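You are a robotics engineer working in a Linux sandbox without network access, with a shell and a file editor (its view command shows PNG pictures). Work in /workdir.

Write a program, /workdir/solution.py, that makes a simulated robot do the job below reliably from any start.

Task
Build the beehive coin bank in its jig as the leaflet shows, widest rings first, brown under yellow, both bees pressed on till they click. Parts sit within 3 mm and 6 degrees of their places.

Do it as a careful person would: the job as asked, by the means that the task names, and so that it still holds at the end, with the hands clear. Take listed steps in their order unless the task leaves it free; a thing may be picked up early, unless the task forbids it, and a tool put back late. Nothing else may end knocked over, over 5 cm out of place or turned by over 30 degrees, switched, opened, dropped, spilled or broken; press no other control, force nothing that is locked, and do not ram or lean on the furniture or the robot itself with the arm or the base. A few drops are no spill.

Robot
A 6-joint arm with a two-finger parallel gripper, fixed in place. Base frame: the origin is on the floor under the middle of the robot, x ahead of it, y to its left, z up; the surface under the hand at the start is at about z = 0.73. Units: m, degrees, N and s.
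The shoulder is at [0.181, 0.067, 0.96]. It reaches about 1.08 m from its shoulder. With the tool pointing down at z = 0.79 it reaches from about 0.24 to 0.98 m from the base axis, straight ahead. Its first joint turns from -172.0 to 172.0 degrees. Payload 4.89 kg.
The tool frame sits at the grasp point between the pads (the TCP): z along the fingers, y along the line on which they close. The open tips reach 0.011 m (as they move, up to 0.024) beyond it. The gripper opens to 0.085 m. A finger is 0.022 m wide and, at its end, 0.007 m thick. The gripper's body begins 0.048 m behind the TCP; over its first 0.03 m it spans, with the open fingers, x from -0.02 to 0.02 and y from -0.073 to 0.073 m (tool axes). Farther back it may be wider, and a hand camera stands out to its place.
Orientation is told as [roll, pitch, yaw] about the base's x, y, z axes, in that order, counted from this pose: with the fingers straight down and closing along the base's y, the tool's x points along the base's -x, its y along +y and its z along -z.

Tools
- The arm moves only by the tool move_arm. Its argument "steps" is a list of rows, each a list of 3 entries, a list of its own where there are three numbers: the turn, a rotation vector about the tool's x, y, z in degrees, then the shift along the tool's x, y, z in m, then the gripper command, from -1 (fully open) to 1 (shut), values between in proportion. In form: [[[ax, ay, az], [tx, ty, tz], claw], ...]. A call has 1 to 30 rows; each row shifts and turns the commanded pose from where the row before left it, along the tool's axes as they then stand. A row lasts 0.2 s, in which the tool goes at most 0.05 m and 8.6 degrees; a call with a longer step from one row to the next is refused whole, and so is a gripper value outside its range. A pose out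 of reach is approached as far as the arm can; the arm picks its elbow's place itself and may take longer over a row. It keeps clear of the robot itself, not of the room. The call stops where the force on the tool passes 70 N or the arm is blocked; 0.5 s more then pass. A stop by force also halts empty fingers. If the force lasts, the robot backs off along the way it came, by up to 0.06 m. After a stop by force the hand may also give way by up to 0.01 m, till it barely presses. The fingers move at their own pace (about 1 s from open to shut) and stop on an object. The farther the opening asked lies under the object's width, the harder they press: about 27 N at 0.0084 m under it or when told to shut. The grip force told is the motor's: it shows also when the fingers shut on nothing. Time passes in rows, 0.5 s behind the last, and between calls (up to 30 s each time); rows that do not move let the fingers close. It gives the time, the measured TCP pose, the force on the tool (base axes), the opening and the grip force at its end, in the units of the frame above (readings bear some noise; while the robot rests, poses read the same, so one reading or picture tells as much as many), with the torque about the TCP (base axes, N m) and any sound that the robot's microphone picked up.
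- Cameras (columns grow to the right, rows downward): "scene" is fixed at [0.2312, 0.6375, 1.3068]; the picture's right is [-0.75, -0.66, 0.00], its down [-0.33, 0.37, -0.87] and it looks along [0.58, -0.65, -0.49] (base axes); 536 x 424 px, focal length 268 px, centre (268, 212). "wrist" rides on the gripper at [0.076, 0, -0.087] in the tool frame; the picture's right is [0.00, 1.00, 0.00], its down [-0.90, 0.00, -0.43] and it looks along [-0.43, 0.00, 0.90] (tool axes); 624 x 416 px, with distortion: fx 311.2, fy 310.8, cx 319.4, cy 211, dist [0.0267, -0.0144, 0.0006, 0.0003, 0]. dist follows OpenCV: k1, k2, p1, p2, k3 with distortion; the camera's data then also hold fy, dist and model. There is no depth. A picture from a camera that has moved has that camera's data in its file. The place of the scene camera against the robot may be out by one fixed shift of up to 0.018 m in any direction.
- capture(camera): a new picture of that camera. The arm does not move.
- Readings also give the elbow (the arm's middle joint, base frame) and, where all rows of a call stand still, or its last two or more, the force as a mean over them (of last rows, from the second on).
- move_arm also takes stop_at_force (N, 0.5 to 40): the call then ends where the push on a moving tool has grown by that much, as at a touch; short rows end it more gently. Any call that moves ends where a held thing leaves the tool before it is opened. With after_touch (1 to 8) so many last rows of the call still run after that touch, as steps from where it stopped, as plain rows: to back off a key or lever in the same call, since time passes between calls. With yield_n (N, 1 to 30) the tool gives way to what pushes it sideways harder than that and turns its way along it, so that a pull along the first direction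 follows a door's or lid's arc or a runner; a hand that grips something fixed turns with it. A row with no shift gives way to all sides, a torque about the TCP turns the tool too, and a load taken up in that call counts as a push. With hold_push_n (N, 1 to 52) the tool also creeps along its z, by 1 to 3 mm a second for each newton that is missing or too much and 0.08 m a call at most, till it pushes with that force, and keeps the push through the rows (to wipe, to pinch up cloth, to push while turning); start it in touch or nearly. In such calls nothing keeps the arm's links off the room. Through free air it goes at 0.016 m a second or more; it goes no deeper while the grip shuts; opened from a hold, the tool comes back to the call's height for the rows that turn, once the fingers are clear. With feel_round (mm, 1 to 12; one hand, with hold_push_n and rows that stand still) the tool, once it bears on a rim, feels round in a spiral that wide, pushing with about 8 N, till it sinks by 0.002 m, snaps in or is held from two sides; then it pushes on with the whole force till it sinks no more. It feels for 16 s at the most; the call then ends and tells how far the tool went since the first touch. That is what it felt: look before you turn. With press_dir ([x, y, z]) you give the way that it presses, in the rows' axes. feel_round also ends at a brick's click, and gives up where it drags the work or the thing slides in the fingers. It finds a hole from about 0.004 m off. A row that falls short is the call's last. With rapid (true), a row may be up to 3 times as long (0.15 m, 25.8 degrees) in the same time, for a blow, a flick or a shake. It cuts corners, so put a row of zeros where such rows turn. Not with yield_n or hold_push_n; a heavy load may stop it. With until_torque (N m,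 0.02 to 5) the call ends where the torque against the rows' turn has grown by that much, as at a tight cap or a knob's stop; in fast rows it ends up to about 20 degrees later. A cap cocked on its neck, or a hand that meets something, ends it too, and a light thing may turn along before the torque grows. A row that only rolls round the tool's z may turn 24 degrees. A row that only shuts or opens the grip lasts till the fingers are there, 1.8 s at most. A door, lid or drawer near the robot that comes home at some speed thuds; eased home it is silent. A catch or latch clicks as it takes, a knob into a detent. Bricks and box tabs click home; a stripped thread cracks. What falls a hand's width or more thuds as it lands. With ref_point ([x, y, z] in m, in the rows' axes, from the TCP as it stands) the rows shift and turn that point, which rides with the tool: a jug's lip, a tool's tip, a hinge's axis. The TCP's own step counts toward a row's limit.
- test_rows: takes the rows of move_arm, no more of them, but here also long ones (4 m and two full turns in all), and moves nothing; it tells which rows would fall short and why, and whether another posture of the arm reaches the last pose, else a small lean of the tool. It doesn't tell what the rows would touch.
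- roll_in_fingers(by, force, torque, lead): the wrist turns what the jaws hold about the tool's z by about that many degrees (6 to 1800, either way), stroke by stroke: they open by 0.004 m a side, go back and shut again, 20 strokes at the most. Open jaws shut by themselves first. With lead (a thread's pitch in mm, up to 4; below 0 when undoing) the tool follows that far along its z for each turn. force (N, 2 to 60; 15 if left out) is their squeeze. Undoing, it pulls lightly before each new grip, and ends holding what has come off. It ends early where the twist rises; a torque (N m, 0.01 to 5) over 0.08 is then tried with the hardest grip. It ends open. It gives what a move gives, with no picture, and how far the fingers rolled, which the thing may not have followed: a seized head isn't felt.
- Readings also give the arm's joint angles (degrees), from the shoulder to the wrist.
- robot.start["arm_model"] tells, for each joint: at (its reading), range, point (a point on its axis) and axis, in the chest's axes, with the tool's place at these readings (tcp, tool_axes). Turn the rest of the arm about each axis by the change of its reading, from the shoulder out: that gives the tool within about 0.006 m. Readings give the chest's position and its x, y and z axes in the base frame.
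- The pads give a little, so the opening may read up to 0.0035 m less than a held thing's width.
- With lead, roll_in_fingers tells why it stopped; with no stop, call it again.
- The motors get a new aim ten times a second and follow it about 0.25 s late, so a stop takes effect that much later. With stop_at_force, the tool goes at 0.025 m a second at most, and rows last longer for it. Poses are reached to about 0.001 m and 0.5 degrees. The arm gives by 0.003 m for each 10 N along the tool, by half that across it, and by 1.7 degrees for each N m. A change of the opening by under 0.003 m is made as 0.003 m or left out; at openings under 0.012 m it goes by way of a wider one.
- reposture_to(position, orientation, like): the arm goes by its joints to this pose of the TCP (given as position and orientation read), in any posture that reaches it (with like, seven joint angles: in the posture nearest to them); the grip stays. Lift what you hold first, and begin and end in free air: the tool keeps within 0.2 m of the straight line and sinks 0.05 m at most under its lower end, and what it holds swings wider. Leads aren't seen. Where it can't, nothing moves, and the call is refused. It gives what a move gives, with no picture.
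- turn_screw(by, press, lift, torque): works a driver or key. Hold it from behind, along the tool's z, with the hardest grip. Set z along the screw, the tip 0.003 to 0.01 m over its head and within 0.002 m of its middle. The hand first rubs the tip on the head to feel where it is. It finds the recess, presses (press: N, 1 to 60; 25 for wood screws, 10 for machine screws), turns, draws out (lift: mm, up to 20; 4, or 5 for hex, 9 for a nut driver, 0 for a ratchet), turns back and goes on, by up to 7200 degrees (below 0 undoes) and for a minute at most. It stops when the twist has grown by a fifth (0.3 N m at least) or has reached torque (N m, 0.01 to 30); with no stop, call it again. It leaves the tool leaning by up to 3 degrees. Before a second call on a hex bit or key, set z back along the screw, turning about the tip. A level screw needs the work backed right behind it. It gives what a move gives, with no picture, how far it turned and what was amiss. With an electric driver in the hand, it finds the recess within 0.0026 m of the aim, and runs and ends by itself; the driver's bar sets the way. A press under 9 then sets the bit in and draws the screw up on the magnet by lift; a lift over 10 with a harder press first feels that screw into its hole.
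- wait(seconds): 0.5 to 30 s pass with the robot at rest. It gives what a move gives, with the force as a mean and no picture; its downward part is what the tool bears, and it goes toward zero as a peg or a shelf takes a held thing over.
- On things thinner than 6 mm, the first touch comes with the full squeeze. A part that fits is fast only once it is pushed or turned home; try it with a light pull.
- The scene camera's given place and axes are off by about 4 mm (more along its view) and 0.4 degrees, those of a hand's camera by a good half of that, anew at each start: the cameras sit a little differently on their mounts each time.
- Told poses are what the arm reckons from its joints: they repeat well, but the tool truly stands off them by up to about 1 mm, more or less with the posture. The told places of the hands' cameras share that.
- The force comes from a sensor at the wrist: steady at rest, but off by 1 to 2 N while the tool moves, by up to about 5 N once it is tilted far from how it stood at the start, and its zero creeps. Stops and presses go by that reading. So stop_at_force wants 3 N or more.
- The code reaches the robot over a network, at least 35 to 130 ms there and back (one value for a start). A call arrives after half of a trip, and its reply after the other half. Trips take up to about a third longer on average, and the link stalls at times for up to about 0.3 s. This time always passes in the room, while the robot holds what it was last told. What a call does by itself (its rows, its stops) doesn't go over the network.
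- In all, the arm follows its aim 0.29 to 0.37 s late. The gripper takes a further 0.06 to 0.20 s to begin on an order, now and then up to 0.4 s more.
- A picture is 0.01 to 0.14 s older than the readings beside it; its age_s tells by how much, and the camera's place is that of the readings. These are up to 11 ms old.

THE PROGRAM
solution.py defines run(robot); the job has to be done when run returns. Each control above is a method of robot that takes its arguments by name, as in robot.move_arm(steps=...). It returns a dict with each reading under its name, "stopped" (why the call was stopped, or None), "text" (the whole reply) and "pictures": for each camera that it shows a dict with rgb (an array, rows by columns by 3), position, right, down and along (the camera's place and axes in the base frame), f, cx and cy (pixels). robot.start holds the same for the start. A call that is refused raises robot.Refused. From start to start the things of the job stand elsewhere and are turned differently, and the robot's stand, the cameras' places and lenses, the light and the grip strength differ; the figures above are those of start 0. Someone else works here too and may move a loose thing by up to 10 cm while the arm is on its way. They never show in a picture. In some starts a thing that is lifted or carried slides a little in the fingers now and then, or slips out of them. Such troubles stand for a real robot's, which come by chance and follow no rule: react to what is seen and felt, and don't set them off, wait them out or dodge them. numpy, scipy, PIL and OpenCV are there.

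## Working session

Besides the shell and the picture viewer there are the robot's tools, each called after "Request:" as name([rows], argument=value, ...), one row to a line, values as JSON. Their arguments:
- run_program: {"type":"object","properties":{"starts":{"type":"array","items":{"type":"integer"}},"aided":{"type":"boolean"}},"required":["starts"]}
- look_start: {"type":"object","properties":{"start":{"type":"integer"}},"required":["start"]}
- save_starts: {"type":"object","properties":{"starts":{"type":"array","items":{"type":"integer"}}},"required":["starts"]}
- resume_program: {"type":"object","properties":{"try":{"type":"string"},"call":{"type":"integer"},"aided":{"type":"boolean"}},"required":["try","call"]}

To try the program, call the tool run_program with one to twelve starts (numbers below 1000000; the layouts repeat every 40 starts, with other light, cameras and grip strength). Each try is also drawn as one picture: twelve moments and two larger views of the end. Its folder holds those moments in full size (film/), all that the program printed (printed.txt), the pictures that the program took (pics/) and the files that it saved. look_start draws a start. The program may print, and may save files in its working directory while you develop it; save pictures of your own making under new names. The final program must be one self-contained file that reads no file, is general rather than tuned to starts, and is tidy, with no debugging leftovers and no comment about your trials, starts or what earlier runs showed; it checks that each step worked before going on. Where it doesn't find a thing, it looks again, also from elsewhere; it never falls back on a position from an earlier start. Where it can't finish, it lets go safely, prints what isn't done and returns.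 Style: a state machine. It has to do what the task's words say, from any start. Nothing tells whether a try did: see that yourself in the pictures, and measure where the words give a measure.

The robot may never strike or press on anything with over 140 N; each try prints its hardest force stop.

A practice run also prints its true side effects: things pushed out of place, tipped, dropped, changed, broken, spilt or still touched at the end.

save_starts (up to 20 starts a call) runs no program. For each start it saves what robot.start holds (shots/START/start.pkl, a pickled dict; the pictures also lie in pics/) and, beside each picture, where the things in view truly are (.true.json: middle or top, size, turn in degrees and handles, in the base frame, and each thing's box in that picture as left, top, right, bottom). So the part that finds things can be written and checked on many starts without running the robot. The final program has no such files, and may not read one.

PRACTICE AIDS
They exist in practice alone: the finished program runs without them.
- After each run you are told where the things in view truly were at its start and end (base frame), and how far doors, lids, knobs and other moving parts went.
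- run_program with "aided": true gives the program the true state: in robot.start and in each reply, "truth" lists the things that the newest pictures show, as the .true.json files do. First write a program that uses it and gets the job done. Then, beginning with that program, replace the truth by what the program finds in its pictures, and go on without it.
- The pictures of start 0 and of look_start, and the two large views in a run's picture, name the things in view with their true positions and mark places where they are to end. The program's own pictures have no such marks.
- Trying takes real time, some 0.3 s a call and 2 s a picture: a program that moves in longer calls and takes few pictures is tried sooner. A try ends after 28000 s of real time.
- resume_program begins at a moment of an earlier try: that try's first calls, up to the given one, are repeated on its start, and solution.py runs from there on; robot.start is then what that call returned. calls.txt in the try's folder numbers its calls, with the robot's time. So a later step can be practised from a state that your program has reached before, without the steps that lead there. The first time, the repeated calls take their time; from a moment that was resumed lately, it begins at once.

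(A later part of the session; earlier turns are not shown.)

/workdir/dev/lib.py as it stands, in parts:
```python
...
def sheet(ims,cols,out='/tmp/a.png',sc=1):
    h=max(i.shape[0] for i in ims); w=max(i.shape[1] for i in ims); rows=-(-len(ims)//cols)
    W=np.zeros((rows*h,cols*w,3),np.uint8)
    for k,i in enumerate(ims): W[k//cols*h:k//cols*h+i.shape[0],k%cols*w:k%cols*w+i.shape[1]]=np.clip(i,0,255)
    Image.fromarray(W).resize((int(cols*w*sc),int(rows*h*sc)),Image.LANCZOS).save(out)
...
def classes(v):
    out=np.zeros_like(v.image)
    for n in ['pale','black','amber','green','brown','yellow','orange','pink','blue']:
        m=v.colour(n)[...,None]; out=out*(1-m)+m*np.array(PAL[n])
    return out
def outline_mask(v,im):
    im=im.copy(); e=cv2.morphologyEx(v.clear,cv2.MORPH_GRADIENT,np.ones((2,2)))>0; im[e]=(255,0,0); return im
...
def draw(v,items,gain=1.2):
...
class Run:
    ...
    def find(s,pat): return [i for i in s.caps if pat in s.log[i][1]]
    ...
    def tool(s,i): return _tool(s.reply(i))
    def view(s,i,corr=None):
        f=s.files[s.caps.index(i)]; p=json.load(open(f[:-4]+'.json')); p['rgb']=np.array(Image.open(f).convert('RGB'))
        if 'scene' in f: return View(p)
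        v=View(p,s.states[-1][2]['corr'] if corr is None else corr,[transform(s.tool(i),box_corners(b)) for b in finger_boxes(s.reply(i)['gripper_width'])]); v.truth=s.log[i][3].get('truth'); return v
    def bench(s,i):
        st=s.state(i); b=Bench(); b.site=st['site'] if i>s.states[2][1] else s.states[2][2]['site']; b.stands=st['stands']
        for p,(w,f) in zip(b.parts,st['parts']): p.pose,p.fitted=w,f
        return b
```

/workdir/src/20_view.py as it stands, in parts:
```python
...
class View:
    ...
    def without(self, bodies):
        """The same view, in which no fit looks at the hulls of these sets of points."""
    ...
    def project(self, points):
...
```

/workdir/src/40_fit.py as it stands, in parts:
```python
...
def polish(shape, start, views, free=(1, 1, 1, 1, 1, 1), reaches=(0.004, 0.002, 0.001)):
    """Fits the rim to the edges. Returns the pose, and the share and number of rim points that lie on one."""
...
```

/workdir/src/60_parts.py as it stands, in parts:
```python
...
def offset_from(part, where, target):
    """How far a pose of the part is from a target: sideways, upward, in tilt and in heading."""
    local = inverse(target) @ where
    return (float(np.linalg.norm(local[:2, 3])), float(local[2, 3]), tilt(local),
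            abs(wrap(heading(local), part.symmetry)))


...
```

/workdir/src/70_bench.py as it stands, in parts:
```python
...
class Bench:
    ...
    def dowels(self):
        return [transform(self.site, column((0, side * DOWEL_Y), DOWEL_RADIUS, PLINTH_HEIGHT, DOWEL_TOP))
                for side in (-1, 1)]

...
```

```bash
cd /workdir && cat src/40_fit.py src/50_arm.py src/60_parts.py
```

```text
# ---------------------------------------------------------------- fitting shapes to pictures

def moved_points(poses, points):
    return np.swapaxes(poses[:, :3, :3] @ points.T, 1, 2) + poses[:, None, :3, 3]


def exposure(shape, eyes, points, normals):
    """How well each mark is turned to each eye and free of the part's own bulk, from 0 to 1."""
    rays = unit(eyes[:, None] - points)
    shown = np.where(normals.any(axis=1), ramp((rays * normals).sum(-1), 0.25, 0.3), 1.0)
    for centre, radius in shape.balls:
        along = (rays * (centre - points)).sum(-1)
        shown = shown * ((along < 0) | (((centre - points) ** 2).sum(-1) - along ** 2 > radius ** 2))
    return shown


def likeness(shape, poses, views, blur):
    """For each pose: how far the pictures agree with the shape (-1 to 1), and how much of it they show."""
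    gain, seen = np.zeros(len(poses)), np.zeros(len(poses))
    for view in views:
        sigma = 2 ** round(np.log2(np.clip(blur * view.pixels_per_metre(poses[0, :3, 3]), 0.5, 8)))
        eyes = ((view.eye - poses[:, :3, 3])[:, None] @ poses[:, :3, :3])[:, 0]
        for colour, points, normals, weight in shape.marks:
            pixels = view.project(moved_points(poses, points))
            shown = sample(view.clear, pixels) * exposure(shape, eyes, points, normals)
            found = sample(view.colour(colour, sigma), pixels)
            gain += weight * (shown * found).mean(1)
            seen += max(weight, 0) * shown.mean(1)
    return gain / (seen + 0.1), seen


def anneal(shape, start, views, spread, axes=np.eye(3), blur=0.004, rounds=12, count=120):
    """The likeliest pose near start. spread: shifts along and turns about these axes (0 holds one fixed)."""
    generator, spread = np.random.default_rng(0), np.array(spread, float)
    pivot, mean, scatter = transform(start, shape.middle), np.zeros(6), np.eye(6)
    for blur in np.geomspace(blur, 0.0005, rounds):
        draws = np.vstack([mean, mean + generator.standard_normal((count, 6)) @ np.linalg.cholesky(scatter).T])
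        steps = draws * spread
        turns = Rotation.from_rotvec(steps[:, 3:] @ axes.T, degrees=True).as_matrix()
        poses = np.tile(start, (len(draws), 1, 1))
        poses[:, :3, :3] = turns @ start[:3, :3]
        poses[:, :3, 3] = pivot + steps[:, :3] @ axes.T + turns @ (start[:3, 3] - pivot)
        scores = likeness(shape, poses, views, blur)[0]
        best = np.argsort(0.004 * (draws ** 2).sum(1) - scores)[:count // 7]
        offsets = draws[best] - mean
        mean = draws[best].mean(0)
        scatter = 0.25 * scatter + 0.75 * offsets.T @ offsets / len(best) + 1e-5 * np.eye(6)
    return poses[best[0]], float(scores[best[0]])


def guesses(shape, views, rests, centre, reach, count):
    """The best few distinct poses on a grid, among the places where the shape's colour shows."""
    size = float(np.linalg.norm(shape.solid[:, :2], axis=1).max())
    step = float(np.clip(size / 7, 0.003, 0.008))
    grid = np.stack(np.meshgrid(*[np.arange(-r, r + step, step) for r in reach], [0.0]), -1)[:, :, 0] + [*centre[:2], 0]
    window = np.ones((2 * int(size / step) + 1,) * 2, np.uint8)
    poses = []
    for rest in rests:
        spots = grid + transform(rest, shape.height * UP if tilt(rest) < 45 else shape.middle)[2] * UP
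        coloured = np.zeros(grid.shape[:2], np.float32)
        for view in views:
            pixels = view.project(spots)
            coloured = np.maximum(coloured, sample(view.colour(shape.colour, 1), pixels) * sample(view.clear, pixels))
        places = grid[cv2.dilate(coloured, window) > 0.4]
        yaws = np.arange(0, 360, 20) if tilt(rest) > 45 else np.arange(-90, 90, 12 if size > 0.02 else 45)
        for yaw in yaws:
            batch = np.tile(spin(yaw) @ rest, (len(places), 1, 1))
            batch[:, :3, 3] += places
            poses.append(batch)
    poses = np.vstack(poses)
    if not len(poses):
        return []
    scores = np.concatenate([likeness(shape, poses[i:i + 2000], views, 0.7 * step)[0]
                             for i in range(0, len(poses), 2000)])
    chosen = []
    while len(chosen) < count and scores.max() > 0.15:
        chosen.append(poses[scores.argmax()])
        near = np.linalg.norm(poses[:, :3, 3] - chosen[-1][:3, 3], axis=1) < size / 2
        alike = np.einsum("nij,ij->n", poses[:, :3, :3], chosen[-1][:3, :3]) > 2.4
        scores[near & alike] = -1
    return chosen


def find_edges(shape, where, view, reach):
    """Looks across the rim for the end of the shape's colour.

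    Returns the rim points that show such an edge, its pixels and normals, and how many points are in view.
    """
    points, normals = transform(where, shape.rim[0]), shape.rim[1] @ where[:3, :3].T
    pixels = view.project(points)
    along = unit(view.project(points + 1e-4 * np.cross(where[:3, 2], normals)) - pixels)
    across = along[:, ::-1] * [1, -1]
    across *= np.sign((across * (view.project(points + 1e-4 * normals) - pixels)).sum(1))[:, None]
    span = float(np.clip(reach * view.pixels_per_metre(where[:3, 3]), 2, 20))
    offsets = np.arange(-span - 4, span + 4.01, 0.5)
    line = pixels[:, None] + offsets[:, None] * across[:, None]
    profile = sum(sample(view.image, line + side * along[:, None]) for side in (-0.8, 0, 0.8)) / 3
    slope = np.linalg.norm(gaussian_filter1d(profile, 1.3, axis=1, order=1), axis=2)
    colour = uniform_filter1d(sample(view.colour(shape.colour), line), 4, axis=1)
    drop = np.roll(colour, 5, axis=1) * (1.15 - np.roll(colour, -5, axis=1))
    peaks = (slope >= np.roll(slope, 1, axis=1)) & (slope >= np.roll(slope, -1, axis=1)) & (abs(offsets) <= span)
    merit = peaks * (slope > 1.2) * np.sqrt(slope) * drop * np.exp(-0.5 * (offsets / span) ** 2)
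    rows, index = np.arange(len(points)), np.clip(merit.argmax(1), 1, len(offsets) - 2)
    before, peak, after = (slope[rows, index + k] for k in (-1, 0, 1))
    offset = offsets[index] + 0.25 * (before - after) / np.minimum(before - 2 * peak + after, -1e-6)
    edges = pixels + offset[:, None] * across
    in_view = sample(view.clear, pixels) > 0.99
    found = in_view & (merit[rows, index] > 0.45) & (sample(view.clear, edges) > 0.99)
    return shape.rim[0][found], edges[found], across[found], int(in_view.sum())


def misfit(where, view, edges):
    points, pixels, across, _ = edges
    return ((view.project(transform(where, points)) - pixels) * across).sum(1)


def polish(shape, start, views, free=(1, 1, 1, 1, 1, 1), reaches=(0.004, 0.002, 0.001)):
    """Fits the rim to the edges. Returns the pose, and the share and number of rim points that lie on one."""
    scale, where = np.array([0.001, 0.001, 0.001, 1, 1, 1]) * free, start
    for reach in reaches:
        edges = [find_edges(shape, where, view, reach) for view in views]

        def residuals(step):
            trial = nudged(where, step * scale)
            return np.concatenate([misfit(trial, view, e) for view, e in zip(views, edges)] + [0.1 * step])

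        fit = least_squares(residuals, np.zeros(6), loss="cauchy", f_scale=max(0.4, 400 * reach), max_nfev=12)
        where = nudged(where, fit.x * scale)
    hits = int((abs(fit.fun[:-6]) < 0.9).sum())
    return where, hits / max(sum(e[3] for e in edges), 1), hits


def best_polish(shape, starts, views):
    return max((polish(shape, start, views) for start in starts), key=lambda fit: fit[1] * fit[2])


# ---------------------------------------------------------------- the arm

class Reach:
    """How far the arm stretches for a pose of the tool, from the arm's own model."""

    def __init__(self, start):
        model = start["arm_model"]
        points, axes = np.array(model["point"]), np.array(model["axis"])
        self.base = points[0] + start["chest position"]
        self.aside = (points[5] - points[0]) @ axes[1]
        self.length = sum(np.linalg.norm(np.cross(points[b] - points[a], axes[1])) for a, b in ((1, 3), (3, 4)))
        self.wrist = abs((points[6] - points[5]) @ axes[5])
        self.hand = float(np.linalg.norm(np.cross(model["tcp"] - points[5], axes[5])))

    def allows(self, tool):
        wrist = tool[:3, 3] - self.hand * tool[:3, 2] - self.base
        bearing = np.arctan2(wrist[1], wrist[0]) - np.arcsin(min(self.aside / np.linalg.norm(wrist[:2]), 1))
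        normal = np.array([-np.sin(bearing), np.cos(bearing), 0])
        joint = wrist - self.aside * normal - self.wrist * unit(np.cross(tool[:3, 2], normal))
        return 0.25 < np.linalg.norm(joint) < self.length - 0.004

    def limit(self, tool, way):
        """The first pose in reach from this one along a direction."""
        for _ in range(60):
            if self.allows(tool):
                break
            tool = shifted(tool, 0.004 * unit(way))
        return tool


class Arm:
    """Moves the tool to poses, and keeps the last readings and the pose that is commanded."""

    def __init__(self, robot):
        self.robot, self.reply = robot, robot.start
        self.reach = Reach(robot.start)
        self.aim = self.pose
        self.claw = -1.0
        self.correction = np.eye(4)

    @property
    def pose(self):
        turn = Rotation.from_euler("xyz", self.reply["orientation"], degrees=True).as_rotvec(degrees=True)
        return pose(self.reply["position"], turn) @ TOOL_DOWN

    @property
    def width(self):
        return self.reply["gripper_width"]

    @property
    def lost_hold(self):
        return "left the tool" in (self.reply.get("stopped") or "")

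    @property
    def clicked(self):
        return any(sound in str(self.reply.get("heard")) for sound in ("snap", "click"))

    def still(self, count):
        return [[[0, 0, 0], [0, 0, 0], self.claw]] * count

    def path(self, start, goal, step):
        """Poses along a straight line. The yaw never passes 180 degrees, where the wrist ends."""
        (yaw0, lean0), (yaw1, lean1) = yaw_and_lean(start), yaw_and_lean(goal)
        count = max(distance(start, goal) / step, (abs(yaw1 - yaw0) + np.linalg.norm(lean1 - lean0)) / 8, 1)
        return [pose(start[:3, 3] + t * (goal[:3, 3] - start[:3, 3]), (0, 0, yaw0 + t * (yaw1 - yaw0)))
                @ pose(turn=lean0 + t * (lean1 - lean0)) @ TOOL_DOWN
                for t in np.linspace(0, 1, int(np.ceil(count)) + 1)[1:]]

    def move(self, *goals, step=0.045, **options):
        """Goes through the goals and comes to rest. Returns whether it got there without a stop."""
        poses = [self.aim]
        for goal in goals:
            if distance(poses[-1], goal) > 1e-4 or angle_between(poses[-1], goal) > 0.05:
                poses += self.path(poses[-1], goal, step) + ([] if options else [goal])
        for first in range(0, len(poses) - 1, 30):
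            leg = poses[first:first + 31]
            rows = [[turn_between(a, b).tolist(), (inverse(a) @ b)[:3, 3].tolist(), self.claw]
                    for a, b in zip(leg, leg[1:])]
            self.reply = self.robot.move_arm(steps=rows, **options)
            if self.reply["stopped"] or "out of reach" in self.reply["text"]:
                self.aim = self.pose
                if "row's line" in self.reply["text"] and len(goals) == 1:
                    way = unit((goals[0] - poses[0])[:3, 3])
                    self.aim = shifted(poses[0], way * ((self.pose - poses[0])[:3, 3] @ way))
                return False
        miss = inverse(poses[-1]) @ self.pose
        self.aim = poses[-1] @ pose(0.4 * miss[:3, 3], 0.4 * turn_between(np.eye(4), miss))
        return True

    def move_over(self, goal, z):
        """Goes up to the height z, across and down, drawn in where the arm is too short for that."""
        first, last = at_height(self.aim, max(z, self.aim[2, 3])), at_height(goal, max(z, goal[2, 3]))
        inward = [(self.reach.base - corner[:3, 3]) * [1, 1, 0] for corner in (first, last)]
        return self.move(self.reach.limit(first, -UP), self.reach.limit(first, inward[0]),
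                         self.reach.limit(last, inward[1]), self.reach.limit(last, -UP), goal)

    def touch(self, goal, force):
        """Goes straight and slowly to the goal. Returns whether it met something on the way."""
        return not self.move(goal, step=0.005, stop_at_force=force)

    def feel_for_hole(self, force):
        """Feels round for a hole under what the hand holds, and pushes it in."""
        self.reply = self.robot.move_arm(steps=self.still(3), hold_push_n=force, feel_round=5,
                                         press_dir=(self.aim[:3, :3].T @ -UP).tolist())
        self.aim = self.pose

    def grip(self, opening):
        self.claw = float(np.clip(1 - opening / 0.0425, -1, 1))
        self.reply = self.robot.move_arm(steps=self.still(1))
        if self.reply["stopped"]:
            self.aim = self.pose
            self.reply = self.robot.move_arm(steps=self.still(1))

    def look(self):
        picture = self.robot.capture(camera="wrist")["pictures"]["wrist"]
        fingers = [transform(self.pose, box_corners(box)) for box in finger_boxes(self.width)]
        return View(picture, self.correction, fingers)

    def look_from_the_side(self):
        return View(self.robot.capture(camera="scene")["pictures"]["scene"])


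# ---------------------------------------------------------------- the parts and their order

@dataclass(eq=False)
class Part:
    name: str
    kind: str
    shape: Shape
    seat: np.ndarray            # where it is to end, in the plinth's frame
    entry: float                # how far above its seat it meets its dowel or hole
    grasps: list                # poses of the tool in its frame
    width: float                # between the pads when held
    opening: float              # of the fingers on the way to it
    squeeze: float              # the opening that is asked to hold it
    least_force: float = 5      # of the fingers when they hold it
    push: float = 6             # the force at which it is no longer lowered
    symmetry: int = 180         # the least turn about its z that leaves it the same
    pose: np.ndarray = None     # where it was last seen
    ruled_out: list = field(default_factory=list)
    fitted: bool = False
    tries: int = 0

    @property
    def solid(self):
        return transform(self.pose, self.shape.solid)

    @property
    def hover(self):
        return self.entry + 0.012

    @property
    def release(self):
        return min(self.opening, self.width + 0.010)


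def grasps_from_above(offsets, tips, width, yaws=(90, -90)):
    """Grasps along the part's z, with the finger tips this high over its underside."""
    return [tool_pose((offset, 0, tips + tip_reach(width)), yaw) for offset in offsets for yaw in yaws]


def parts_in_order():
    parts = []

    def add_plate(name, shape, offsets, width, opening):
        z = PLINTH_HEIGHT + len(parts) * CARD
        parts.append(Part(name, "plate", shape, pose(z * UP), DOWEL_TOP - z,
                          grasps_from_above(offsets, 0.0015, width), width, opening, width - 0.0027))

    for size, radius in zip(("widest", "wide", "narrow", "narrowest"), RING_RADII):
        window, wall = (apothem(radius) - RING_WALL, WINDOW_HALF_WIDTH), apothem(radius) - RING_WALL / 2
        for colour in ("brown", "yellow"):
            add_plate(f"{size} {colour} ring", plate_shape(colour, radius, window), (-wall, wall), RING_WALL, 0.028)
    add_plate("roof", plate_shape("orange", ROOF_RADIUS, SLOT_HALF), (0,), 2 * apothem(ROOF_RADIUS), 0.075)
    for side, name in ((-1, "right bee"), (1, "left bee")):
        seat = pose((0, side * DOWEL_Y, DOWEL_TOP - BEE_SOCKET))
        parts.append(Part(name, "bee", bee_shape(), seat, BEE_SOCKET, grasps_from_above((0,), 0.003, 2 * BEE_RADIUS),
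                          2 * BEE_RADIUS, 0.036, 0.0, push=25))
    for side, colour in ((1, "pink"), (-1, "blue")):
        seat = pose((FLOWER_HOLE[0], side * FLOWER_HOLE[1], PLINTH_HEIGHT - FLOWER_HOLE_DEPTH))
        grasps = grasps_from_above((0,), FLOWER_LENGTH - CARD - 0.004, FLOWER_WIDTH, range(-150, 180, 60))
        parts.append(Part(f"{colour} flower", "flower", flower_shape(colour), seat, FLOWER_HOLE_DEPTH, grasps,
                          FLOWER_WIDTH, 0.044, 0.0225, least_force=1, push=4, symmetry=60))
    return parts


def offset_from(part, where, target):
    """How far a pose of the part is from a target: sideways, upward, in tilt and in heading."""
    local = inverse(target) @ where
    return (float(np.linalg.norm(local[:2, 3])), float(local[2, 3]), tilt(local),
            abs(wrap(heading(local), part.symmetry)))


def clearance(tool, opening, obstacles):
    """The least gap between the hand at this pose and the obstacle points; below zero they collide."""
    local = transform(inverse(tool), obstacles)
    local = local[np.linalg.norm(local - [0, 0, -0.1], axis=1) < 0.22]
    boxes = np.vstack([finger_boxes(opening), BODY_BOXES])
    gaps = np.maximum(boxes[:, :1] - local, local - boxes[:, 1:]).max(axis=2)
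    return float(gaps.min(initial=0.05))


def hand_points(tool, opening):
    return transform(tool, np.vstack([box_corners(box) for box in (*finger_boxes(opening), *BODY_BOXES)]))
```

```bash
cd /workdir && cat src/70_bench.py src/80_build.py
```

```text
# ---------------------------------------------------------------- what is known of the bench

def calibrate(shape, site, correction, views, height_known):
    """Fits the wrist camera's mount and the plinth's pose to the plinth's edges in several views.

    Returns both, and the share of the rim that lies on an edge.
    """
    scale = np.array([0.001, 0.001, 0.001, 1, 1, 1])
    free = np.array([1, 1, 0 if height_known else 1, 0, 0, 1])
    told = np.r_[correction[:3, 3], turn_between(np.eye(4), correction)] / scale
    for reach in (0.012, 0.006, 0.003, 0.0015):
        views = [View(view.picture, correction, view.fingers) for view in views]
        edges = [find_edges(shape, site, view, reach) for view in views]

        def residuals(values):
            mount, where = nudged(np.eye(4), values[:6] * scale), nudged(site, values[6:] * scale * free)
            for view in views:
                view.camera = view.told @ mount
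            priors = [values[:6] * [0.1, 0.1, 0.1, 1, 1, 1], 0.01 * values[6:]]
            return np.concatenate([misfit(where, view, e) for view, e in zip(views, edges)] + priors)

        fit = least_squares(residuals, np.r_[told, np.zeros(6)], loss="cauchy", f_scale=max(0.4, 250 * reach))
        told = fit.x[:6]
        correction, site = nudged(np.eye(4), told * scale), nudged(site, fit.x[6:] * scale * free)
    return correction, site, (abs(fit.fun[:-12]) < 0.9).sum() / max(sum(e[3] for e in edges), 1)


class Bench:
    """Where the plinth (the site) and the parts are, and what stands in the hand's way."""

    def __init__(self):
        self.plinth = plinth_shape()
        self.parts = parts_in_order()
        self.site = None
        self.stands = []

    def seat(self, part):
        return self.site @ part.seat

    def floor(self, point):
        on_board = (abs(transform(inverse(self.site), point)[:2]) < BOARD_HALF).all()
        return self.site[2, 3] - (0 if on_board else BOARD_HEIGHT)

    def dowels(self):
        return [transform(self.site, column((0, side * DOWEL_Y), DOWEL_RADIUS, PLINTH_HEIGHT, DOWEL_TOP))
                for side in (-1, 1)]

    def hive(self):
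        """The dowels and the parts that are fitted, as separate bodies."""
        return self.dowels() + [part.solid for part in self.parts if part.fitted]

    def leaflet(self):
        z, y = np.mgrid[-BOARD_HEIGHT:LEAFLET_HEIGHT:0.008, -LEAFLET_HALF_WIDTH:LEAFLET_HALF_WIDTH:0.008].reshape(2, -1)
        return transform(self.site, np.c_[LEAFLET_FOOT + z * np.tan(np.radians(LEAFLET_LEAN)), y, z])

    def obstacles(self, but=None):
        """Points on all that stands on the board."""
        jig = prism(rectangle(*np.add(PLINTH_HALF, JIG_WALL)), JIG_HEIGHT)
        stand = prism(rectangle(STAND_HALF, STAND_HALF), STAND_HEIGHT)
        return np.vstack([transform(self.site, np.vstack([self.plinth.solid, jig])), *self.dowels(),
                          *[transform(where, stand) for where in self.stands],
                          *[part.solid for part in self.parts if part is not but and part.pose is not None]])

    def find_plinth(self, views):
        rest = pose((TABLE_Z + BOARD_HEIGHT) * UP)
        fits = [anneal(self.plinth, guess, views, (0.006, 0.006, 0, 0, 0, 6), blur=0.006)
                for guess in guesses(self.plinth, views, [rest], WORK_AREA_MIDDLE, WORK_AREA_HALF, 2)]
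        where, score = max(fits, key=lambda fit: fit[1], default=(None, 0))
        if score > 0.45:
            self.site = where
        return score > 0.45

    def recognise(self, part, guess, views):
        """Fits the part from a guess. Returns its pose and how sure that is, where 1 is sure enough."""
        shape = part.shape
        if part.kind != "plate":
            where, score = anneal(shape, guess, views, (0.002, 0.002, 0, 0, 0, 20), blur=0.002)
            if part.kind == "flower":
                where = polish(shape, where, views, FLAT, (0.002, 0.001))[0]
            return where, score / 0.52
        rough, _ = anneal(shape, guess, views, (0.004, 0.004, 0.004, 4, 4, 6))
        where, share, hits = best_polish(shape, [rough @ spin(turn) for turn in (0, 60, -60)], views)
        floor = self.floor(where[:3, 3])
        if tilt(where) < 2.5 and abs(where[2, 3] - floor) < 0.003:
            where = polish(shape, at_height(levelled(where), floor), views, FLAT, (0.002, 0.001))[0]
        return where, min(share / 0.72, hits / 40) * (where[2, 3] > floor - 0.006)

    def locate(self, part, views, centre, reach, least=1.0):
        """Looks for a loose part round the centre. Notes its pose and returns whether it was found."""
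        hidden, taken = self.dowels(), list(part.ruled_out)
        if part.kind == "bee":
            known = [other for other in self.parts if other is not part and other.pose is not None]
            hidden += [other.solid for other in known if other.fitted or other.shape.colour == "yellow"]
            taken += [other.pose for other in known if other.kind == "bee"]
        views = [view.without(hidden) for view in views]
        rests = [raised(part.shape.rests[0], self.site[2, 3])]
        fits = []
        for guess in guesses(part.shape, views, rests, centre, reach, 5):
            where, sureness = self.recognise(part, guess, views)
            if sureness >= least and all(distance(where, other) > 0.01 for other in taken):
                fits.append((sureness, where))
                if sureness > 1.25:
                    break
        if fits:
            part.pose = max(fits, key=lambda fit: fit[0])[1]
        return bool(fits)

    def room(self, tool, opening, obstacles):
        """The gap between the hand and the obstacles or the floor, as far as it matters."""
        over_floor = hand_points(tool, opening)[:, 2].min() - self.floor(tool[:3, 3])
        return min(clearance(tool, opening, obstacles), over_floor + 0.005, 0.006)


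# ---------------------------------------------------------------- the state machine

class Build:
    """Each state is a method that does one step, checks it and returns the next state."""

    def __init__(self, robot):
        self.arm, self.bench = Arm(robot), Bench()
        self.views = []
        self.part = None        # the part that is being fitted
        self.held = None        # its pose in the tool's frame, while it is in the hand
        self.target = None      # the pose that it is being brought to
        self.misses = 0         # how often it has missed its seat since it was taken

    def run(self):
        state = self.find_plinth
        while state:
            state = state()

    # ------------------------------------------------------------ moves

    def travel(self, goal):
        """Goes to the goal: straight if the empty hand has room on the way, else over all that is near."""
        arm, obstacles = self.arm, self.bench.obstacles(but=self.part if self.held is not None else None)
        path = [arm.aim] + arm.path(arm.aim, goal, 0.015)
        if self.held is None and min(clearance(tool, arm.width, obstacles) for tool in path) > 0.015:
            return arm.move(goal)
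        load = np.zeros((0, 3)) if self.held is None else transform(self.held, self.part.shape.solid)
        hang = max(tool[2, 3] - np.vstack([hand_points(tool, arm.width), transform(tool, load)])[:, 2].min()
                   for tool in path)
        gaps = np.min([np.linalg.norm(obstacles[:, :2] - tool[:2, 3], axis=1) for tool in path], axis=0)
        top = obstacles[gaps < 0.13, 2].max(initial=self.bench.site[2, 3] + FLOWER_LENGTH)
        return arm.move_over(goal, top + hang + 0.018)

    def over_site(self, x, y, z, yaw):
        return self.bench.site @ tool_pose((x, y, z), yaw)

    def best_grasp(self):
        """The grasp that leaves the hand most room; the first listed where they are alike."""
        part, bench = self.part, self.bench
        obstacles = np.vstack([bench.obstacles(but=part), bench.leaflet()])
        options = []
        for grasp in part.grasps:
            tool = part.pose @ grasp
            yaw = yaw_and_lean(tool)[0]
            if abs(yaw) < YAW_LIMIT and self.arm.reach.allows(tool) and self.arm.reach.allows(backed(tool, LOOK_BACK)):
                room = min(bench.room(backed(tool, back), part.opening, obstacles) for back in (0, 0.03, LOOK_BACK))
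                options.append((room - 1e-5 * abs(yaw - 90) - 0.01 * (tool - part.pose)[0, 3], tool))
        return max(options, key=lambda option: option[0], default=(0, None))[1]

    def best_target(self):
        """Of the poses that count as the part's seat, the one that leaves the hand most room."""
        part, bench = self.part, self.bench
        obstacles, yaw_now = bench.obstacles(but=part), yaw_and_lean(self.arm.aim)[0]

        def merit(target):
            tool = target @ inverse(self.held)
            yaw = yaw_and_lean(tool)[0]
            room = min(clearance(tool, part.width, obstacles), 0.006)
            return room - 1e-5 * abs(yaw - yaw_now) - (abs(yaw) > YAW_LIMIT)

        return max((bench.seat(part) @ spin(turn) for turn in range(0, 360, part.symmetry)), key=merit)

    def above_target(self, rise):
        """The tool's pose at which the held part is this far above its target."""
        return raised(self.target, rise) @ inverse(self.held)

    def let_go(self):
        self.arm.grip(self.part.release)
        self.part.pose = self.arm.pose @ self.held
        self.held = None

    # ------------------------------------------------------------ states

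    def find_plinth(self):
        arm, bench = self.arm, self.bench
        if bench.find_plinth([arm.look_from_the_side()]):
            return self.calibrate
        for y in (0, 0.25, -0.25):
            arm.move(tool_pose((WORK_AREA_MIDDLE[0] - 0.1, y, TABLE_Z + 0.33), 0))
            if bench.find_plinth([arm.look()]):
                return self.calibrate
        return self.give_up("the plinth is nowhere to be seen")

    def calibrate(self):
        """Looks at the plinth from several sides, and feels its height."""
        arm, bench = self.arm, self.bench
        arm.move(tool_pose(bench.site[:3, 3] + (-0.05, 0, 0.29), 0))
        views = [arm.look()]
        if not bench.find_plinth(views):
            return self.give_up("the plinth is not where it seemed to be")
        bench.site = max((polish(bench.plinth, bench.site @ spin(turn), views, FLAT, (0.012, 0.005, 0.002))
                          for turn in (0, 180)), key=lambda fit: fit[2])[0]
        for yaw in (90, -90):
            arm.move(self.over_site(-0.03, 0, 0.29, yaw))
            views.append(arm.look())
        arm.grip(0)
        for yaw in (-90, 90):
            arm.move(self.over_site(-0.075, 0, 0.12, yaw))
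            views.append(arm.look())
        arm.correction, bench.site, share = calibrate(bench.plinth, bench.site, arm.correction, views, False)
        if share < 0.6:
            return self.give_up("the pictures of the plinth do not agree")
        spot = self.over_site(0.010 - PLINTH_HALF[0], 0, PLINTH_HEIGHT + tip_reach(0), 90)
        arm.move(raised(spot, 0.08))
        arm.move(raised(spot, 0.012), step=0.01, stop_at_force=6)
        if not arm.touch(raised(spot, -0.010), 4):
            return self.give_up("the fingers did not feel the plinth")
        bench.site = raised(bench.site, arm.pose[2, 3] - spot[2, 3])
        arm.move(raised(spot, 0.14))
        arm.correction, bench.site, _ = calibrate(bench.plinth, bench.site, arm.correction, views, True)
        self.views = [View(view.picture, arm.correction, view.fingers) for view in views[:3]]
        return self.survey

    def survey(self):
        bench = self.bench
        for part in bench.parts:
            if bench.locate(part, self.views, bench.site[:3, 3], BOARD_HALF, 0.6) and part.kind == "flower":
                bench.stands.append(part.pose)
        return self.next_part

    def next_part(self):
        self.part = next((part for part in self.bench.parts if not part.fitted), None)
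        return self.find if self.part else self.finish

    def find(self):
        """Looks at the part from just above its grasp, until it lies where the hand expects it."""
        arm, part = self.arm, self.part
        part.tries += 1
        if part.tries > MOST_TRIES:
            return self.give_up(f"the {part.name} could not be fitted")
        if part.pose is None:
            return self.search
        tool = self.best_grasp()
        if tool is None:
            return self.give_up(f"the {part.name} is out of reach")
        arm.grip(part.opening)
        self.travel(backed(tool, LOOK_BACK))
        expected = part.pose
        if not self.bench.locate(part, [arm.look()], expected[:3, 3], (0.12, 0.12)):
            return self.search
        aside, up, lean, turn = offset_from(part, part.pose, expected)
        return self.grasp if max(aside, abs(up)) < 0.008 and lean < 10 and turn < 25 else self.find

    def search(self):
        """Looks over the whole bench from several places."""
        arm, bench, part = self.arm, self.bench, self.part
        arm.grip(0.085)
        for x, y, yaw in ((-0.05, 0, 0), (-0.03, 0.1, 90), (-0.03, -0.1, -90)):
            self.travel(self.over_site(x, y, 0.27, yaw))
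            if bench.locate(part, [arm.look()], bench.site[:3, 3], np.add(BOARD_HALF, 0.12), 0.6):
                return self.find
        return self.give_up(f"the {part.name} is nowhere to be seen")

    def grasp(self):
        arm, part = self.arm, self.part
        tool = self.best_grasp()
        if tool is None:
            return self.find
        if angle_between(arm.aim, tool) > 30 or distance(arm.aim, tool) > LOOK_BACK + 0.02:
            return self.find
        arm.move(backed(tool, 0.032))
        if arm.touch(tool, 5) and distance(arm.pose, tool) > 0.004:
            arm.move(backed(tool, LOOK_BACK))
            return self.find
        arm.grip(part.squeeze)
        if abs(arm.width - part.width) > 0.0045 or arm.reply["finger_force"] < part.least_force:
            arm.grip(part.opening)
            arm.move(backed(tool, LOOK_BACK))
            return self.find
        off = (inverse(arm.pose) @ tool)[:3, 3]
        self.held = shifted(inverse(tool) @ part.pose, off * [1, 0, 1])
        self.misses = 0
        return self.carry

    def carry(self):
        """Brings the part over its seat."""
        arm, part = self.arm, self.part
        self.target = self.best_target()
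        if part.kind == "flower" and arm.touch(raised(arm.aim, STAND_HEIGHT + 0.004), 8):
            return self.recover
        if not self.travel(self.above_target(part.hover)):
            return self.recover
        return self.align

    def align(self):
        """Measures how the part lies in the hand."""
        arm, part = self.arm, self.part
        view, expected = arm.look(), arm.pose @ self.held
        if part.kind == "plate":
            rough, _ = anneal(part.shape, expected, [view], (0.002, 0.001, 0.004, 1, 4, 1), arm.pose[:3, :3], 0.002)
            where, share, hits = best_polish(part.shape, [expected, raised(expected, -0.005), rough], [view])
            seen = share > 0.7 and hits > 30
        else:
            where, score = anneal(part.shape, expected, [view], (0, 0, 0.003, 0, 0, 0), arm.pose[:3, :3], 0.002)
            seen = score > 0.45
        if not seen:
            return self.recover
        self.held = inverse(arm.pose) @ where
        return self.insert

    def insert(self):
        """Lowers the part on to its seat."""
        arm, part = self.arm, self.part
        arm.move(self.above_target(part.hover - 0.003))
        if arm.lost_hold:
            return self.recover
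        arm.touch(self.above_target(-0.002 - 0.0004 * part.push), part.push)
        clicked = arm.clicked
        if arm.lost_hold:
            return self.recover
        rise = (arm.pose @ self.held)[2, 3] - self.target[2, 3]
        if rise > part.entry - 0.005 and not clicked:
            self.misses += 1
            arm.move(self.above_target(part.hover))
            return self.align if self.misses < 3 else self.recover
        self.let_go()
        return self.press if part.kind == "bee" and not clicked else self.verify

    def press(self):
        """Presses a bee that sits on its dowel with the shut fingers until it clicks."""
        arm, part = self.arm, self.part
        head = self.bench.seat(part) @ tool_pose((0, 0, BEE_HEIGHT + tip_reach(0)), 90)
        arm.move(raised(arm.aim, 0.04))
        arm.grip(0)
        self.travel(raised(head, 0.015))
        arm.touch(raised(head, -0.02), 40)
        arm.move(raised(head, 0.015))
        return self.verify

    def verify(self):
        """Looks whether the part is on its seat."""
        arm, bench, part = self.arm, self.bench, self.part
        arm.move(raised(arm.aim, 0.008), step=0.004, stop_at_force=8)
        arm.move(at_height(arm.aim, max(arm.aim[2, 3] + 0.035, bench.site[2, 3] + DOWEL_TOP + 0.035)))
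        view, seat = arm.look(), self.target
        if part.kind == "plate":
            where, share, hits = polish(part.shape, seat, [view.without(bench.dowels())])
            seen = share > 0.6 and hits > 25
        else:
            where, score = anneal(part.shape, seat, [view], (0.002, 0.002, 0, 0, 0, 10), blur=0.002)
            seen = score > 0.5
        aside, up, lean, _ = offset_from(part, where, seat)
        if seen and aside < 0.004 and abs(up) < 0.004 and lean < 4:
            part.pose, part.fitted = seat, True
            return self.next_part
        return self.search

    def recover(self):
        """The part has left the hand, or a move was stopped."""
        self.let_go()
        return self.verify if distance(self.part.pose, self.target) < self.part.hover + 0.01 else self.search

    def finish(self):
        if self.bench.site is not None:
            self.arm.move(at_height(self.arm.aim, max(self.arm.aim[2, 3], self.bench.site[2, 3] + 0.2)))
            self.arm.move(self.over_site(-0.22, 0, 0.26, yaw_and_lean(self.arm.aim)[0]))
        missing = [part.name for part in self.bench.parts if not part.fitted]
        print("Not done: " + ", ".join(missing) if missing else "The beehive is built.")

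    def give_up(self, reason):
        print(f"Giving up: {reason}.")
        return self.finish


def run(robot):
    Build(robot).run()
```

```bash
cd /workdir && cat dev/lib.py dev/hook.py dev/make.py dev/show.py dev/events.py dev/mont.py; ls runs
```

```text
import glob,pickle,json,sys,time
import numpy as np
np.set_printoptions(precision=2,suppress=True,linewidth=170)
from PIL import Image
for f in sorted(glob.glob('/workdir/src/*.py')): exec(compile(open(f).read(),f,'exec'))
_st=pickle.load(open('/workdir/shots/0/start.pkl','rb'))
def _tool(r): return placed(np.block([[Rotation.from_euler('xyz',r['orientation'],degrees=True).as_matrix(),np.zeros((3,1))],[np.zeros((1,3)),np.ones((1,1))]])@TOOL_DOWN,r['position'])
NOM=inverse(_tool(_st))@camera_pose(_st['pictures']['wrist'])
M14=pose([-0.00064,-0.00284,0.00158],[0.09,-0.03,0.08])
def fing(p,w): return [transform(camera_pose(p)@inverse(NOM),box_corners(b)) for b in finger_boxes(w)]
def loadv(f,corr=np.eye(4)):
    d=pickle.load(open(f,'rb')); p=d['pic']
    v=View(p,corr,fing(p,d['width'])); v.truth=d.get('truth'); return v
def loadpic(png,corr=np.eye(4),width=0.028):
    p=json.load(open(png[:-4]+'.json')); p['rgb']=np.array(Image.open(png).convert('RGB'))
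    if 'wrist' in png: return View(p,corr,fing(p,width))
    return View(p)
def sheet(ims,cols,out='/tmp/a.png',sc=1):
    h=max(i.shape[0] for i in ims); w=max(i.shape[1] for i in ims); rows=-(-len(ims)//cols)
    W=np.zeros((rows*h,cols*w,3),np.uint8)
    for k,i in enumerate(ims): W[k//cols*h:k//cols*h+i.shape[0],k%cols*w:k%cols*w+i.shape[1]]=np.clip(i,0,255)
    Image.fromarray(W).resize((int(cols*w*sc),int(rows*h*sc)),Image.LANCZOS).save(out)
PAL={'green':(0,200,0),'yellow':(255,255,0),'amber':(120,120,0),'brown':(170,90,60),'orange':(255,120,0),'pink':(255,120,220),'blue':(40,80,255),'black':(70,0,110),'pale':(150,150,150)}
def classes(v):
    out=np.zeros_like(v.image)
    for n in ['pale','black','amber','green','brown','yellow','orange','pink','blue']:
        m=v.colour(n)[...,None]; out=out*(1-m)+m*np.array(PAL[n])
    return out
def outline_mask(v,im):
    im=im.copy(); e=cv2.morphologyEx(v.clear,cv2.MORPH_GRADIENT,np.ones((2,2)))>0; im[e]=(255,0,0); return im
SH={}
for i,n in enumerate(['widest','wide','narrow','narrowest']):
    for c in ('brown','yellow'): SH[f'{n} {c} ring']=plate_shape(c,RING_RADII[i],(apothem(RING_RADII[i])-RING_WALL,WINDOW_HALF_WIDTH))
SH['slotted hive roof']=plate_shape('orange',ROOF_RADIUS,SLOT_HALF); SH['hive plinth']=plinth_shape(); SH['bee cap']=bee_shape()
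for c in ('pink','blue'): SH[c+' card flower']=flower_shape(c)
def tpose(t):
    sh=SH[t['name']]; c=np.array(t['centre'])
    if t['name']=='hive plinth': c=np.r_[c[:2],0.75]
    else: c=c-sh.middle
    return pose(c,(0,0,t['yaw']+90))
def perr(a,b): return np.r_[(a[:3,3]-b[:3,3])*1000,wrap(heading(a)-heading(b),180),tilt(a)]
def draw(v,items,gain=1.2):
    im=np.clip(v.image*gain,0,255).astype(np.uint8); im=cv2.resize(im,None,fx=2,fy=2,interpolation=cv2.INTER_CUBIC)
    for sh,P in items:
        if sh.rim is not None:
            for q in v.project(transform(P,sh.rim[0])): cv2.circle(im,tuple(np.round(q*2+0.5).astype(int).tolist()),1,(255,0,255),-1)
        if sh.balls:
            e=transform(inverse(P),v.eye)[None]
            for col,pts,nr,w in sh.marks:
                ex=exposure(sh,e,pts,nr)[0]
                for q in v.project(transform(P,pts))[ex>0.4]: cv2.circle(im,tuple(np.round(q*2+0.5).astype(int).tolist()),1,{'amber':(255,0,0),'black':(0,255,255),'pale':(0,0,255)}.get(col,(0,255,0)) if w>0 else (255,255,255),-1)
    return im
class Run:
    def __init__(s,d):
        s.d=d; s.log=pickle.load(open(d+'/log.pkl','rb')); s.states=[(n,i,pickle.loads(b)) for n,i,b in pickle.load(open(d+'/states.pkl','rb'))]
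        s.caps=[i for i,e in enumerate(s.log) if e[0]=='capture']
        s.files=sorted(glob.glob(d+'/pics/*.png')); s.files=[f for f in s.files if not f.split('/')[-1].startswith('000_')]
        assert len(s.files)==len(s.caps),(len(s.files),len(s.caps))
    def state(s,i): return [x for x in s.states if x[1]<=i][-1][2]
    def find(s,pat): return [i for i in s.caps if pat in s.log[i][1]]
    def reply(s,i): return [e[3] for e in s.log[:i+1] if 'position' in e[3]][-1]
    def tool(s,i): return _tool(s.reply(i))
    def view(s,i,corr=None):
        f=s.files[s.caps.index(i)]; p=json.load(open(f[:-4]+'.json')); p['rgb']=np.array(Image.open(f).convert('RGB'))
        if 'scene' in f: return View(p)
        v=View(p,s.states[-1][2]['corr'] if corr is None else corr,[transform(s.tool(i),box_corners(b)) for b in finger_boxes(s.reply(i)['gripper_width'])]); v.truth=s.log[i][3].get('truth'); return v
    def bench(s,i):
        st=s.state(i); b=Bench(); b.site=st['site'] if i>s.states[2][1] else s.states[2][2]['site']; b.stands=st['stands']
        for p,(w,f) in zip(b.parts,st['parts']): p.pose,p.fitted=w,f
        return b


# ---- dev hook
import pickle, time as _time, traceback
np.set_printoptions(precision=1, suppress=True, linewidth=170)
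class Spy:
    def __init__(s, robot):
        s._r=robot; s.start=robot.start; s.Refused=robot.Refused; s.log=[]; s.tag=''; s.truth={}; s.build=None; s.before=None
    def __getattr__(s, name):
        f=getattr(s._r,name)
        def call(**kw):
            r=(s.before and s.before(s,name,kw)) or f(**kw)
            s.log.append((name,s.tag,kw,{k:v for k,v in r.items() if k!='pictures'}))
            if r.get('truth'): s.truth=r['truth']
            return r
        return call
TN={'roof':'slotted hive roof','right bee':'bee cap','left bee':'bee cap','pink flower':'pink card flower','blue flower':'blue card flower'}
def vs_truth(spy,part,where):
    L=[t for t in spy.truth or [] if t['name']==TN.get(part.name,part.name)]
    if not L or where is None: return ''
    c=transform(where,part.shape.middle); t=min(L,key=lambda t:np.linalg.norm(c-t['centre']))
    return f"err {(c-t['centre'])*1000} yaw {wrap(heading(where)-t['yaw']-90,part.symmetry):.1f} tilt {tilt(where):.1f}/{t['tilt']}"
INJECT=None
def run(robot):
    spy=Spy(robot); b=Build(spy); spy.build=b; spy.before=INJECT
    out=open('trace.txt','w'); state=b.find_plinth; seq=[]; states=[]
    try:
        while state:
            name=state.__name__; spy.tag=name+':'+(b.part.name if b.part else ''); t0=_time.process_time(); n0=len(spy.log)
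            states.append((name,len(spy.log),pickle.dumps(dict(site=b.bench.site,corr=b.arm.correction,stands=b.bench.stands,held=b.held,part=b.part and b.part.name,parts=[(p.pose,p.fitted) for p in b.bench.parts]))))
            state=state(); r=b.arm.reply; info=''
            if name=='calibrate': info=f"site {b.bench.site[:3,3]*1000} {heading(b.bench.site):.2f} mount {b.arm.correction[:3,3]*1000} {turn_between(np.eye(4),b.arm.correction)*10}"
            elif name=='survey': info=' '.join('-' if p.pose is None else '+' for p in b.bench.parts)
            elif name in('find','search') and b.part: info=vs_truth(spy,b.part,b.part.pose)
            elif b.held is not None: info=f"held {b.held[:3,3]*1000} "+(vs_truth(spy,b.part,b.arm.pose@b.held) if name=='align' else '')
            print(f"{len(spy.log):4d} {r['clock']:6.1f} cpu{_time.process_time()-t0:4.1f} {spy.tag:32s} w{r['gripper_width']*1000:.1f} f{r['finger_force']} {info}",[x[3].get('heard') for x in spy.log[n0:] if x[3].get('heard')] or '',file=out,flush=True)
            seq.append(name)
            if name=='next_part':
                if seq[1:]!=['grasp','carry','align','insert','verify','next_part'] and 'survey' not in seq: print(spy.tag[10:],' '.join(seq))
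                seq=[]
        print('last:',' '.join(seq),'clock',b.arm.reply['clock'])
    except Exception: print(traceback.format_exc()[-900:])
    pickle.dump(spy.log,open('log.pkl','wb')); pickle.dump(states,open('states.pkl','wb'))
import glob,sys
s=''.join(open(f).read() for f in sorted(glob.glob('/workdir/src/*.py')))
for h in sys.argv[1:]: s+=open('/workdir/dev/'+h+'.py').read()
compile(s,'s','exec'); open('/workdir/solution.py','w').write(s); print(len(s.split('\n')),'lines')
import pickle,sys,numpy as np
L=pickle.load(open(sys.argv[1]+'/log.pkl','rb'))
for i in range(int(sys.argv[2])-1,min(len(L),int(sys.argv[3]))):
    name,tag,kw,r=L[i]
    pat=sys.argv[4] if len(sys.argv)>4 else None
    tr=[(t['centre'],t['yaw'],t['tilt']) for t in r.get('truth') or [] if pat and pat in t['name']]
    heard=[l for l in r['text'].split('\n') if l.startswith('heard')]
    if 'position' in r: print(i+1,r['clock'],r['position'],r['orientation'],r['wrist_force'],r['gripper_width'],r['finger_force'],*heard,(r['stopped'] or '')[11:45],*tr)
    else: print(i+1,name,*tr)
import pickle,sys,numpy as np
from scipy.spatial.transform import Rotation as Rot
R0=np.diag([-1.,1,-1])
for d in sys.argv[1:]:
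    L=pickle.load(open(d+'/log.pkl','rb')); print('==',d)
    prev={}; pos=None; rel0=None
    for i,(name,tag,kw,r) in enumerate(L):
        if 'position' in r: pos=np.array(r['position']); ori=r['orientation']; ff=r['finger_force']; clk=r['clock']
        heard=[l for l in r['text'].split('\n') if l.startswith('heard')]
        if (heard and 'snap' not in heard[0]) or (r.get('stopped') and 'as much' not in r['stopped']): print(i+1,clk,tag,pos,ori[2],r['gripper_width'],ff,heard,(r['stopped'] or '')[:50])
        if name=='capture':
            for t in r['truth']:
                n=t['name']; c=np.array(t['centre'])
                if n==tag and ff>5 and np.linalg.norm(c-pos)<0.06:
                    rel=np.r_[(c-pos)*1000,t['tilt'],(t['yaw']-ori[2]+90)%180-90]
                    if rel0 is not None and rel0[0]==n and rel0[2]>i-6 and (np.abs(rel-rel0[1])>1.6).any(): print('   slide',n,rel0[1].round(1),rel.round(1))
                    rel0=(n,rel,i)
                elif n in prev and n!='bee cap' and np.linalg.norm(c-prev[n])>0.003 and not(n!=tag and c[2]>0.77 and 'flower' not in n): print('   moved',i+1,n,'during',tag,prev[n],c,t['yaw'],t['tilt'])
                prev[n]=c
import sys, pickle, numpy as np
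from PIL import Image
def load(f):
    if f.endswith('.pkl'):
        d=pickle.load(open(f,'rb')); return Image.fromarray(d['pic']['rgb'])
    return Image.open(f).convert('RGB')
if __name__=='__main__':
    out=sys.argv[1]; cols=int(sys.argv[2]); sc=float(sys.argv[3])
    ims=[load(f) for f in sys.argv[4:]]
    w=int(max(i.width for i in ims)*sc); h=int(max(i.height for i in ims)*sc)
    W=Image.new('RGB',(w*cols,h*((len(ims)+cols-1)//cols)))
    for i,im in enumerate(ims): W.paste(im.resize((int(im.width*sc),int(im.height*sc)),Image.LANCZOS),((i%cols)*w,(i//cols)*h))
    W.save(out)
002_start1
004_start14
005_start14
006_start14
007_start14
008_start0
008_start11
008_start13
008_start2
008_start4
008_start7
009_start14
009_start4
010_start0
010_start1
010_start3
010_start4
010_start5
010_start6
010_start8
010_start9
```

```bash
cd /workdir && cat > /tmp/t.py <<'E'
exec(open('/workdir/dev/lib.py').read())
ims=[]
for s in (4,0,1,3):
    R=Run(f'/workdir/runs/010_start{s}')
    i=R.find('verify:roof')[0]; v=R.view(i); b=R.bench(i); p=b.parts[8]
    for seat in (b.seat(p),):
        w,share,hits=polish(p.shape,seat,[v.without(b.dowels())])
        print(s,share,hits,offset_from(p,w,seat),R.tool(i)[:3,3])
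    u=v.project(seat[:3,3]).astype(int)
    cr=lambda im,k=1: im[max(0,(u[1]-90))*k:(u[1]+90)*k,(u[0]-110)*k:(u[0]+110)*k]
    ims+=[cr(draw(v,[(p.shape,w)]),2),cv2.resize(cr(outline_mask(v.without(b.dowels()),classes(v))),None,fx=2,fy=2)]
sheet(ims,4,sc=0.9)
E
python3 /tmp/t.py; grep -n "flower" runs/010_start5/trace.txt
```

```text
4 0.8148148148148148 44 (0.0014757340020880912, -0.0012496604085777685, 7.770456594310765, 0.05050458584898365) [0.84 0.05 0.93]
0 0.7636363636363637 42 (0.00035362625113178584, -0.0009658239842895711, 7.812454792460462, 0.17280698798126082) [0.74 0.05 0.93]
1 0.7692307692307693 40 (0.0001729206091002457, -0.0007141689101961557, 7.490981382605206, 0.5864380505404938) [0.84 0.   0.93]
3 0.9818181818181818 54 (0.000546833991140455, -0.0011677593748873338, 0.20662327293108645, 0.025503091126253707) [ 0.79 -0.    0.93]
82: 173  296.1 cpu 0.3 find:pink flower                 w43.6 f0.1 err [-0.4 -0.3 -0.2] yaw -0.2 tilt 0.0/0 
83: 178  303.7 cpu 0.1 grasp:pink flower                w44.0 f0.1  
84: 181  305.8 cpu 0.3 find:pink flower                 w44.0 f0.0 err [ 1.8 -0.2 -0.2] yaw -1.5 tilt 0.0/5 
85: 185  312.4 cpu 0.1 grasp:pink flower                w26.8 f10.2 held [-0.3 -0.  59.1]  
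86: 187  317.9 cpu 0.1 carry:pink flower                w23.2 f2.4 held [-0.3 -0.  59.1]  
87: 188  317.9 cpu 0.2 align:pink flower                w23.2 f2.4 held [-0.3 -0.  60.9] err [ 2.4  0.6 -1.6] yaw -1.4 tilt 0.1/6 
88: 191  321.8 cpu 0.0 insert:pink flower               w23.2 f2.0 held [-0.3 -0.  60.9]  
89: 192  321.8 cpu 0.2 align:pink flower                w23.2 f2.0 held [-0.3 -0.  59.2] err [ 2.   0.2 -1. ] yaw -2.0 tilt 0.1/4 
90: 195  326.1 cpu 0.0 insert:pink flower               w36.8 f0.1  
91: 198  328.9 cpu 0.2 verify:pink flower               w36.8 f0.0  
92: 198  328.9 cpu 0.0 next_part:pink flower            w36.8 f0.0  
93: 201  333.1 cpu 0.4 find:blue flower                 w43.6 f0.0 err [-0.4 -0.2 -0.2] yaw -0.2 tilt 0.0/0 
94: 206  340.9 cpu 0.1 grasp:blue flower                w44.4 f0.0  
95: 209  343.0 cpu 0.3 find:blue flower                 w44.4 f0.0 err [-0.8 -0.3 -0.2] yaw 0.1 tilt 0.0/0 
96: 212  348.1 cpu 0.1 grasp:blue flower                w24.0 f2.3 held [-0.   0.  60.1]  
97: 214  353.6 cpu 0.1 carry:blue flower                w24.0 f2.6 held [-0.   0.  60.1]  
98: 215  353.6 cpu 0.2 align:blue flower                w24.0 f2.6 held [-0.  0. 61.] err [ 0.3 -0.7 -1.1] yaw 0.1 tilt 0.2/1 
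99: 218  358.1 cpu 0.0 insert:blue flower               w37.2 f0.0  
100: 221  360.9 cpu 0.1 verify:blue flower               w37.2 f0.0  
101: 221  360.9 cpu 0.0 next_part:blue flower            w37.2 f0.0  
```

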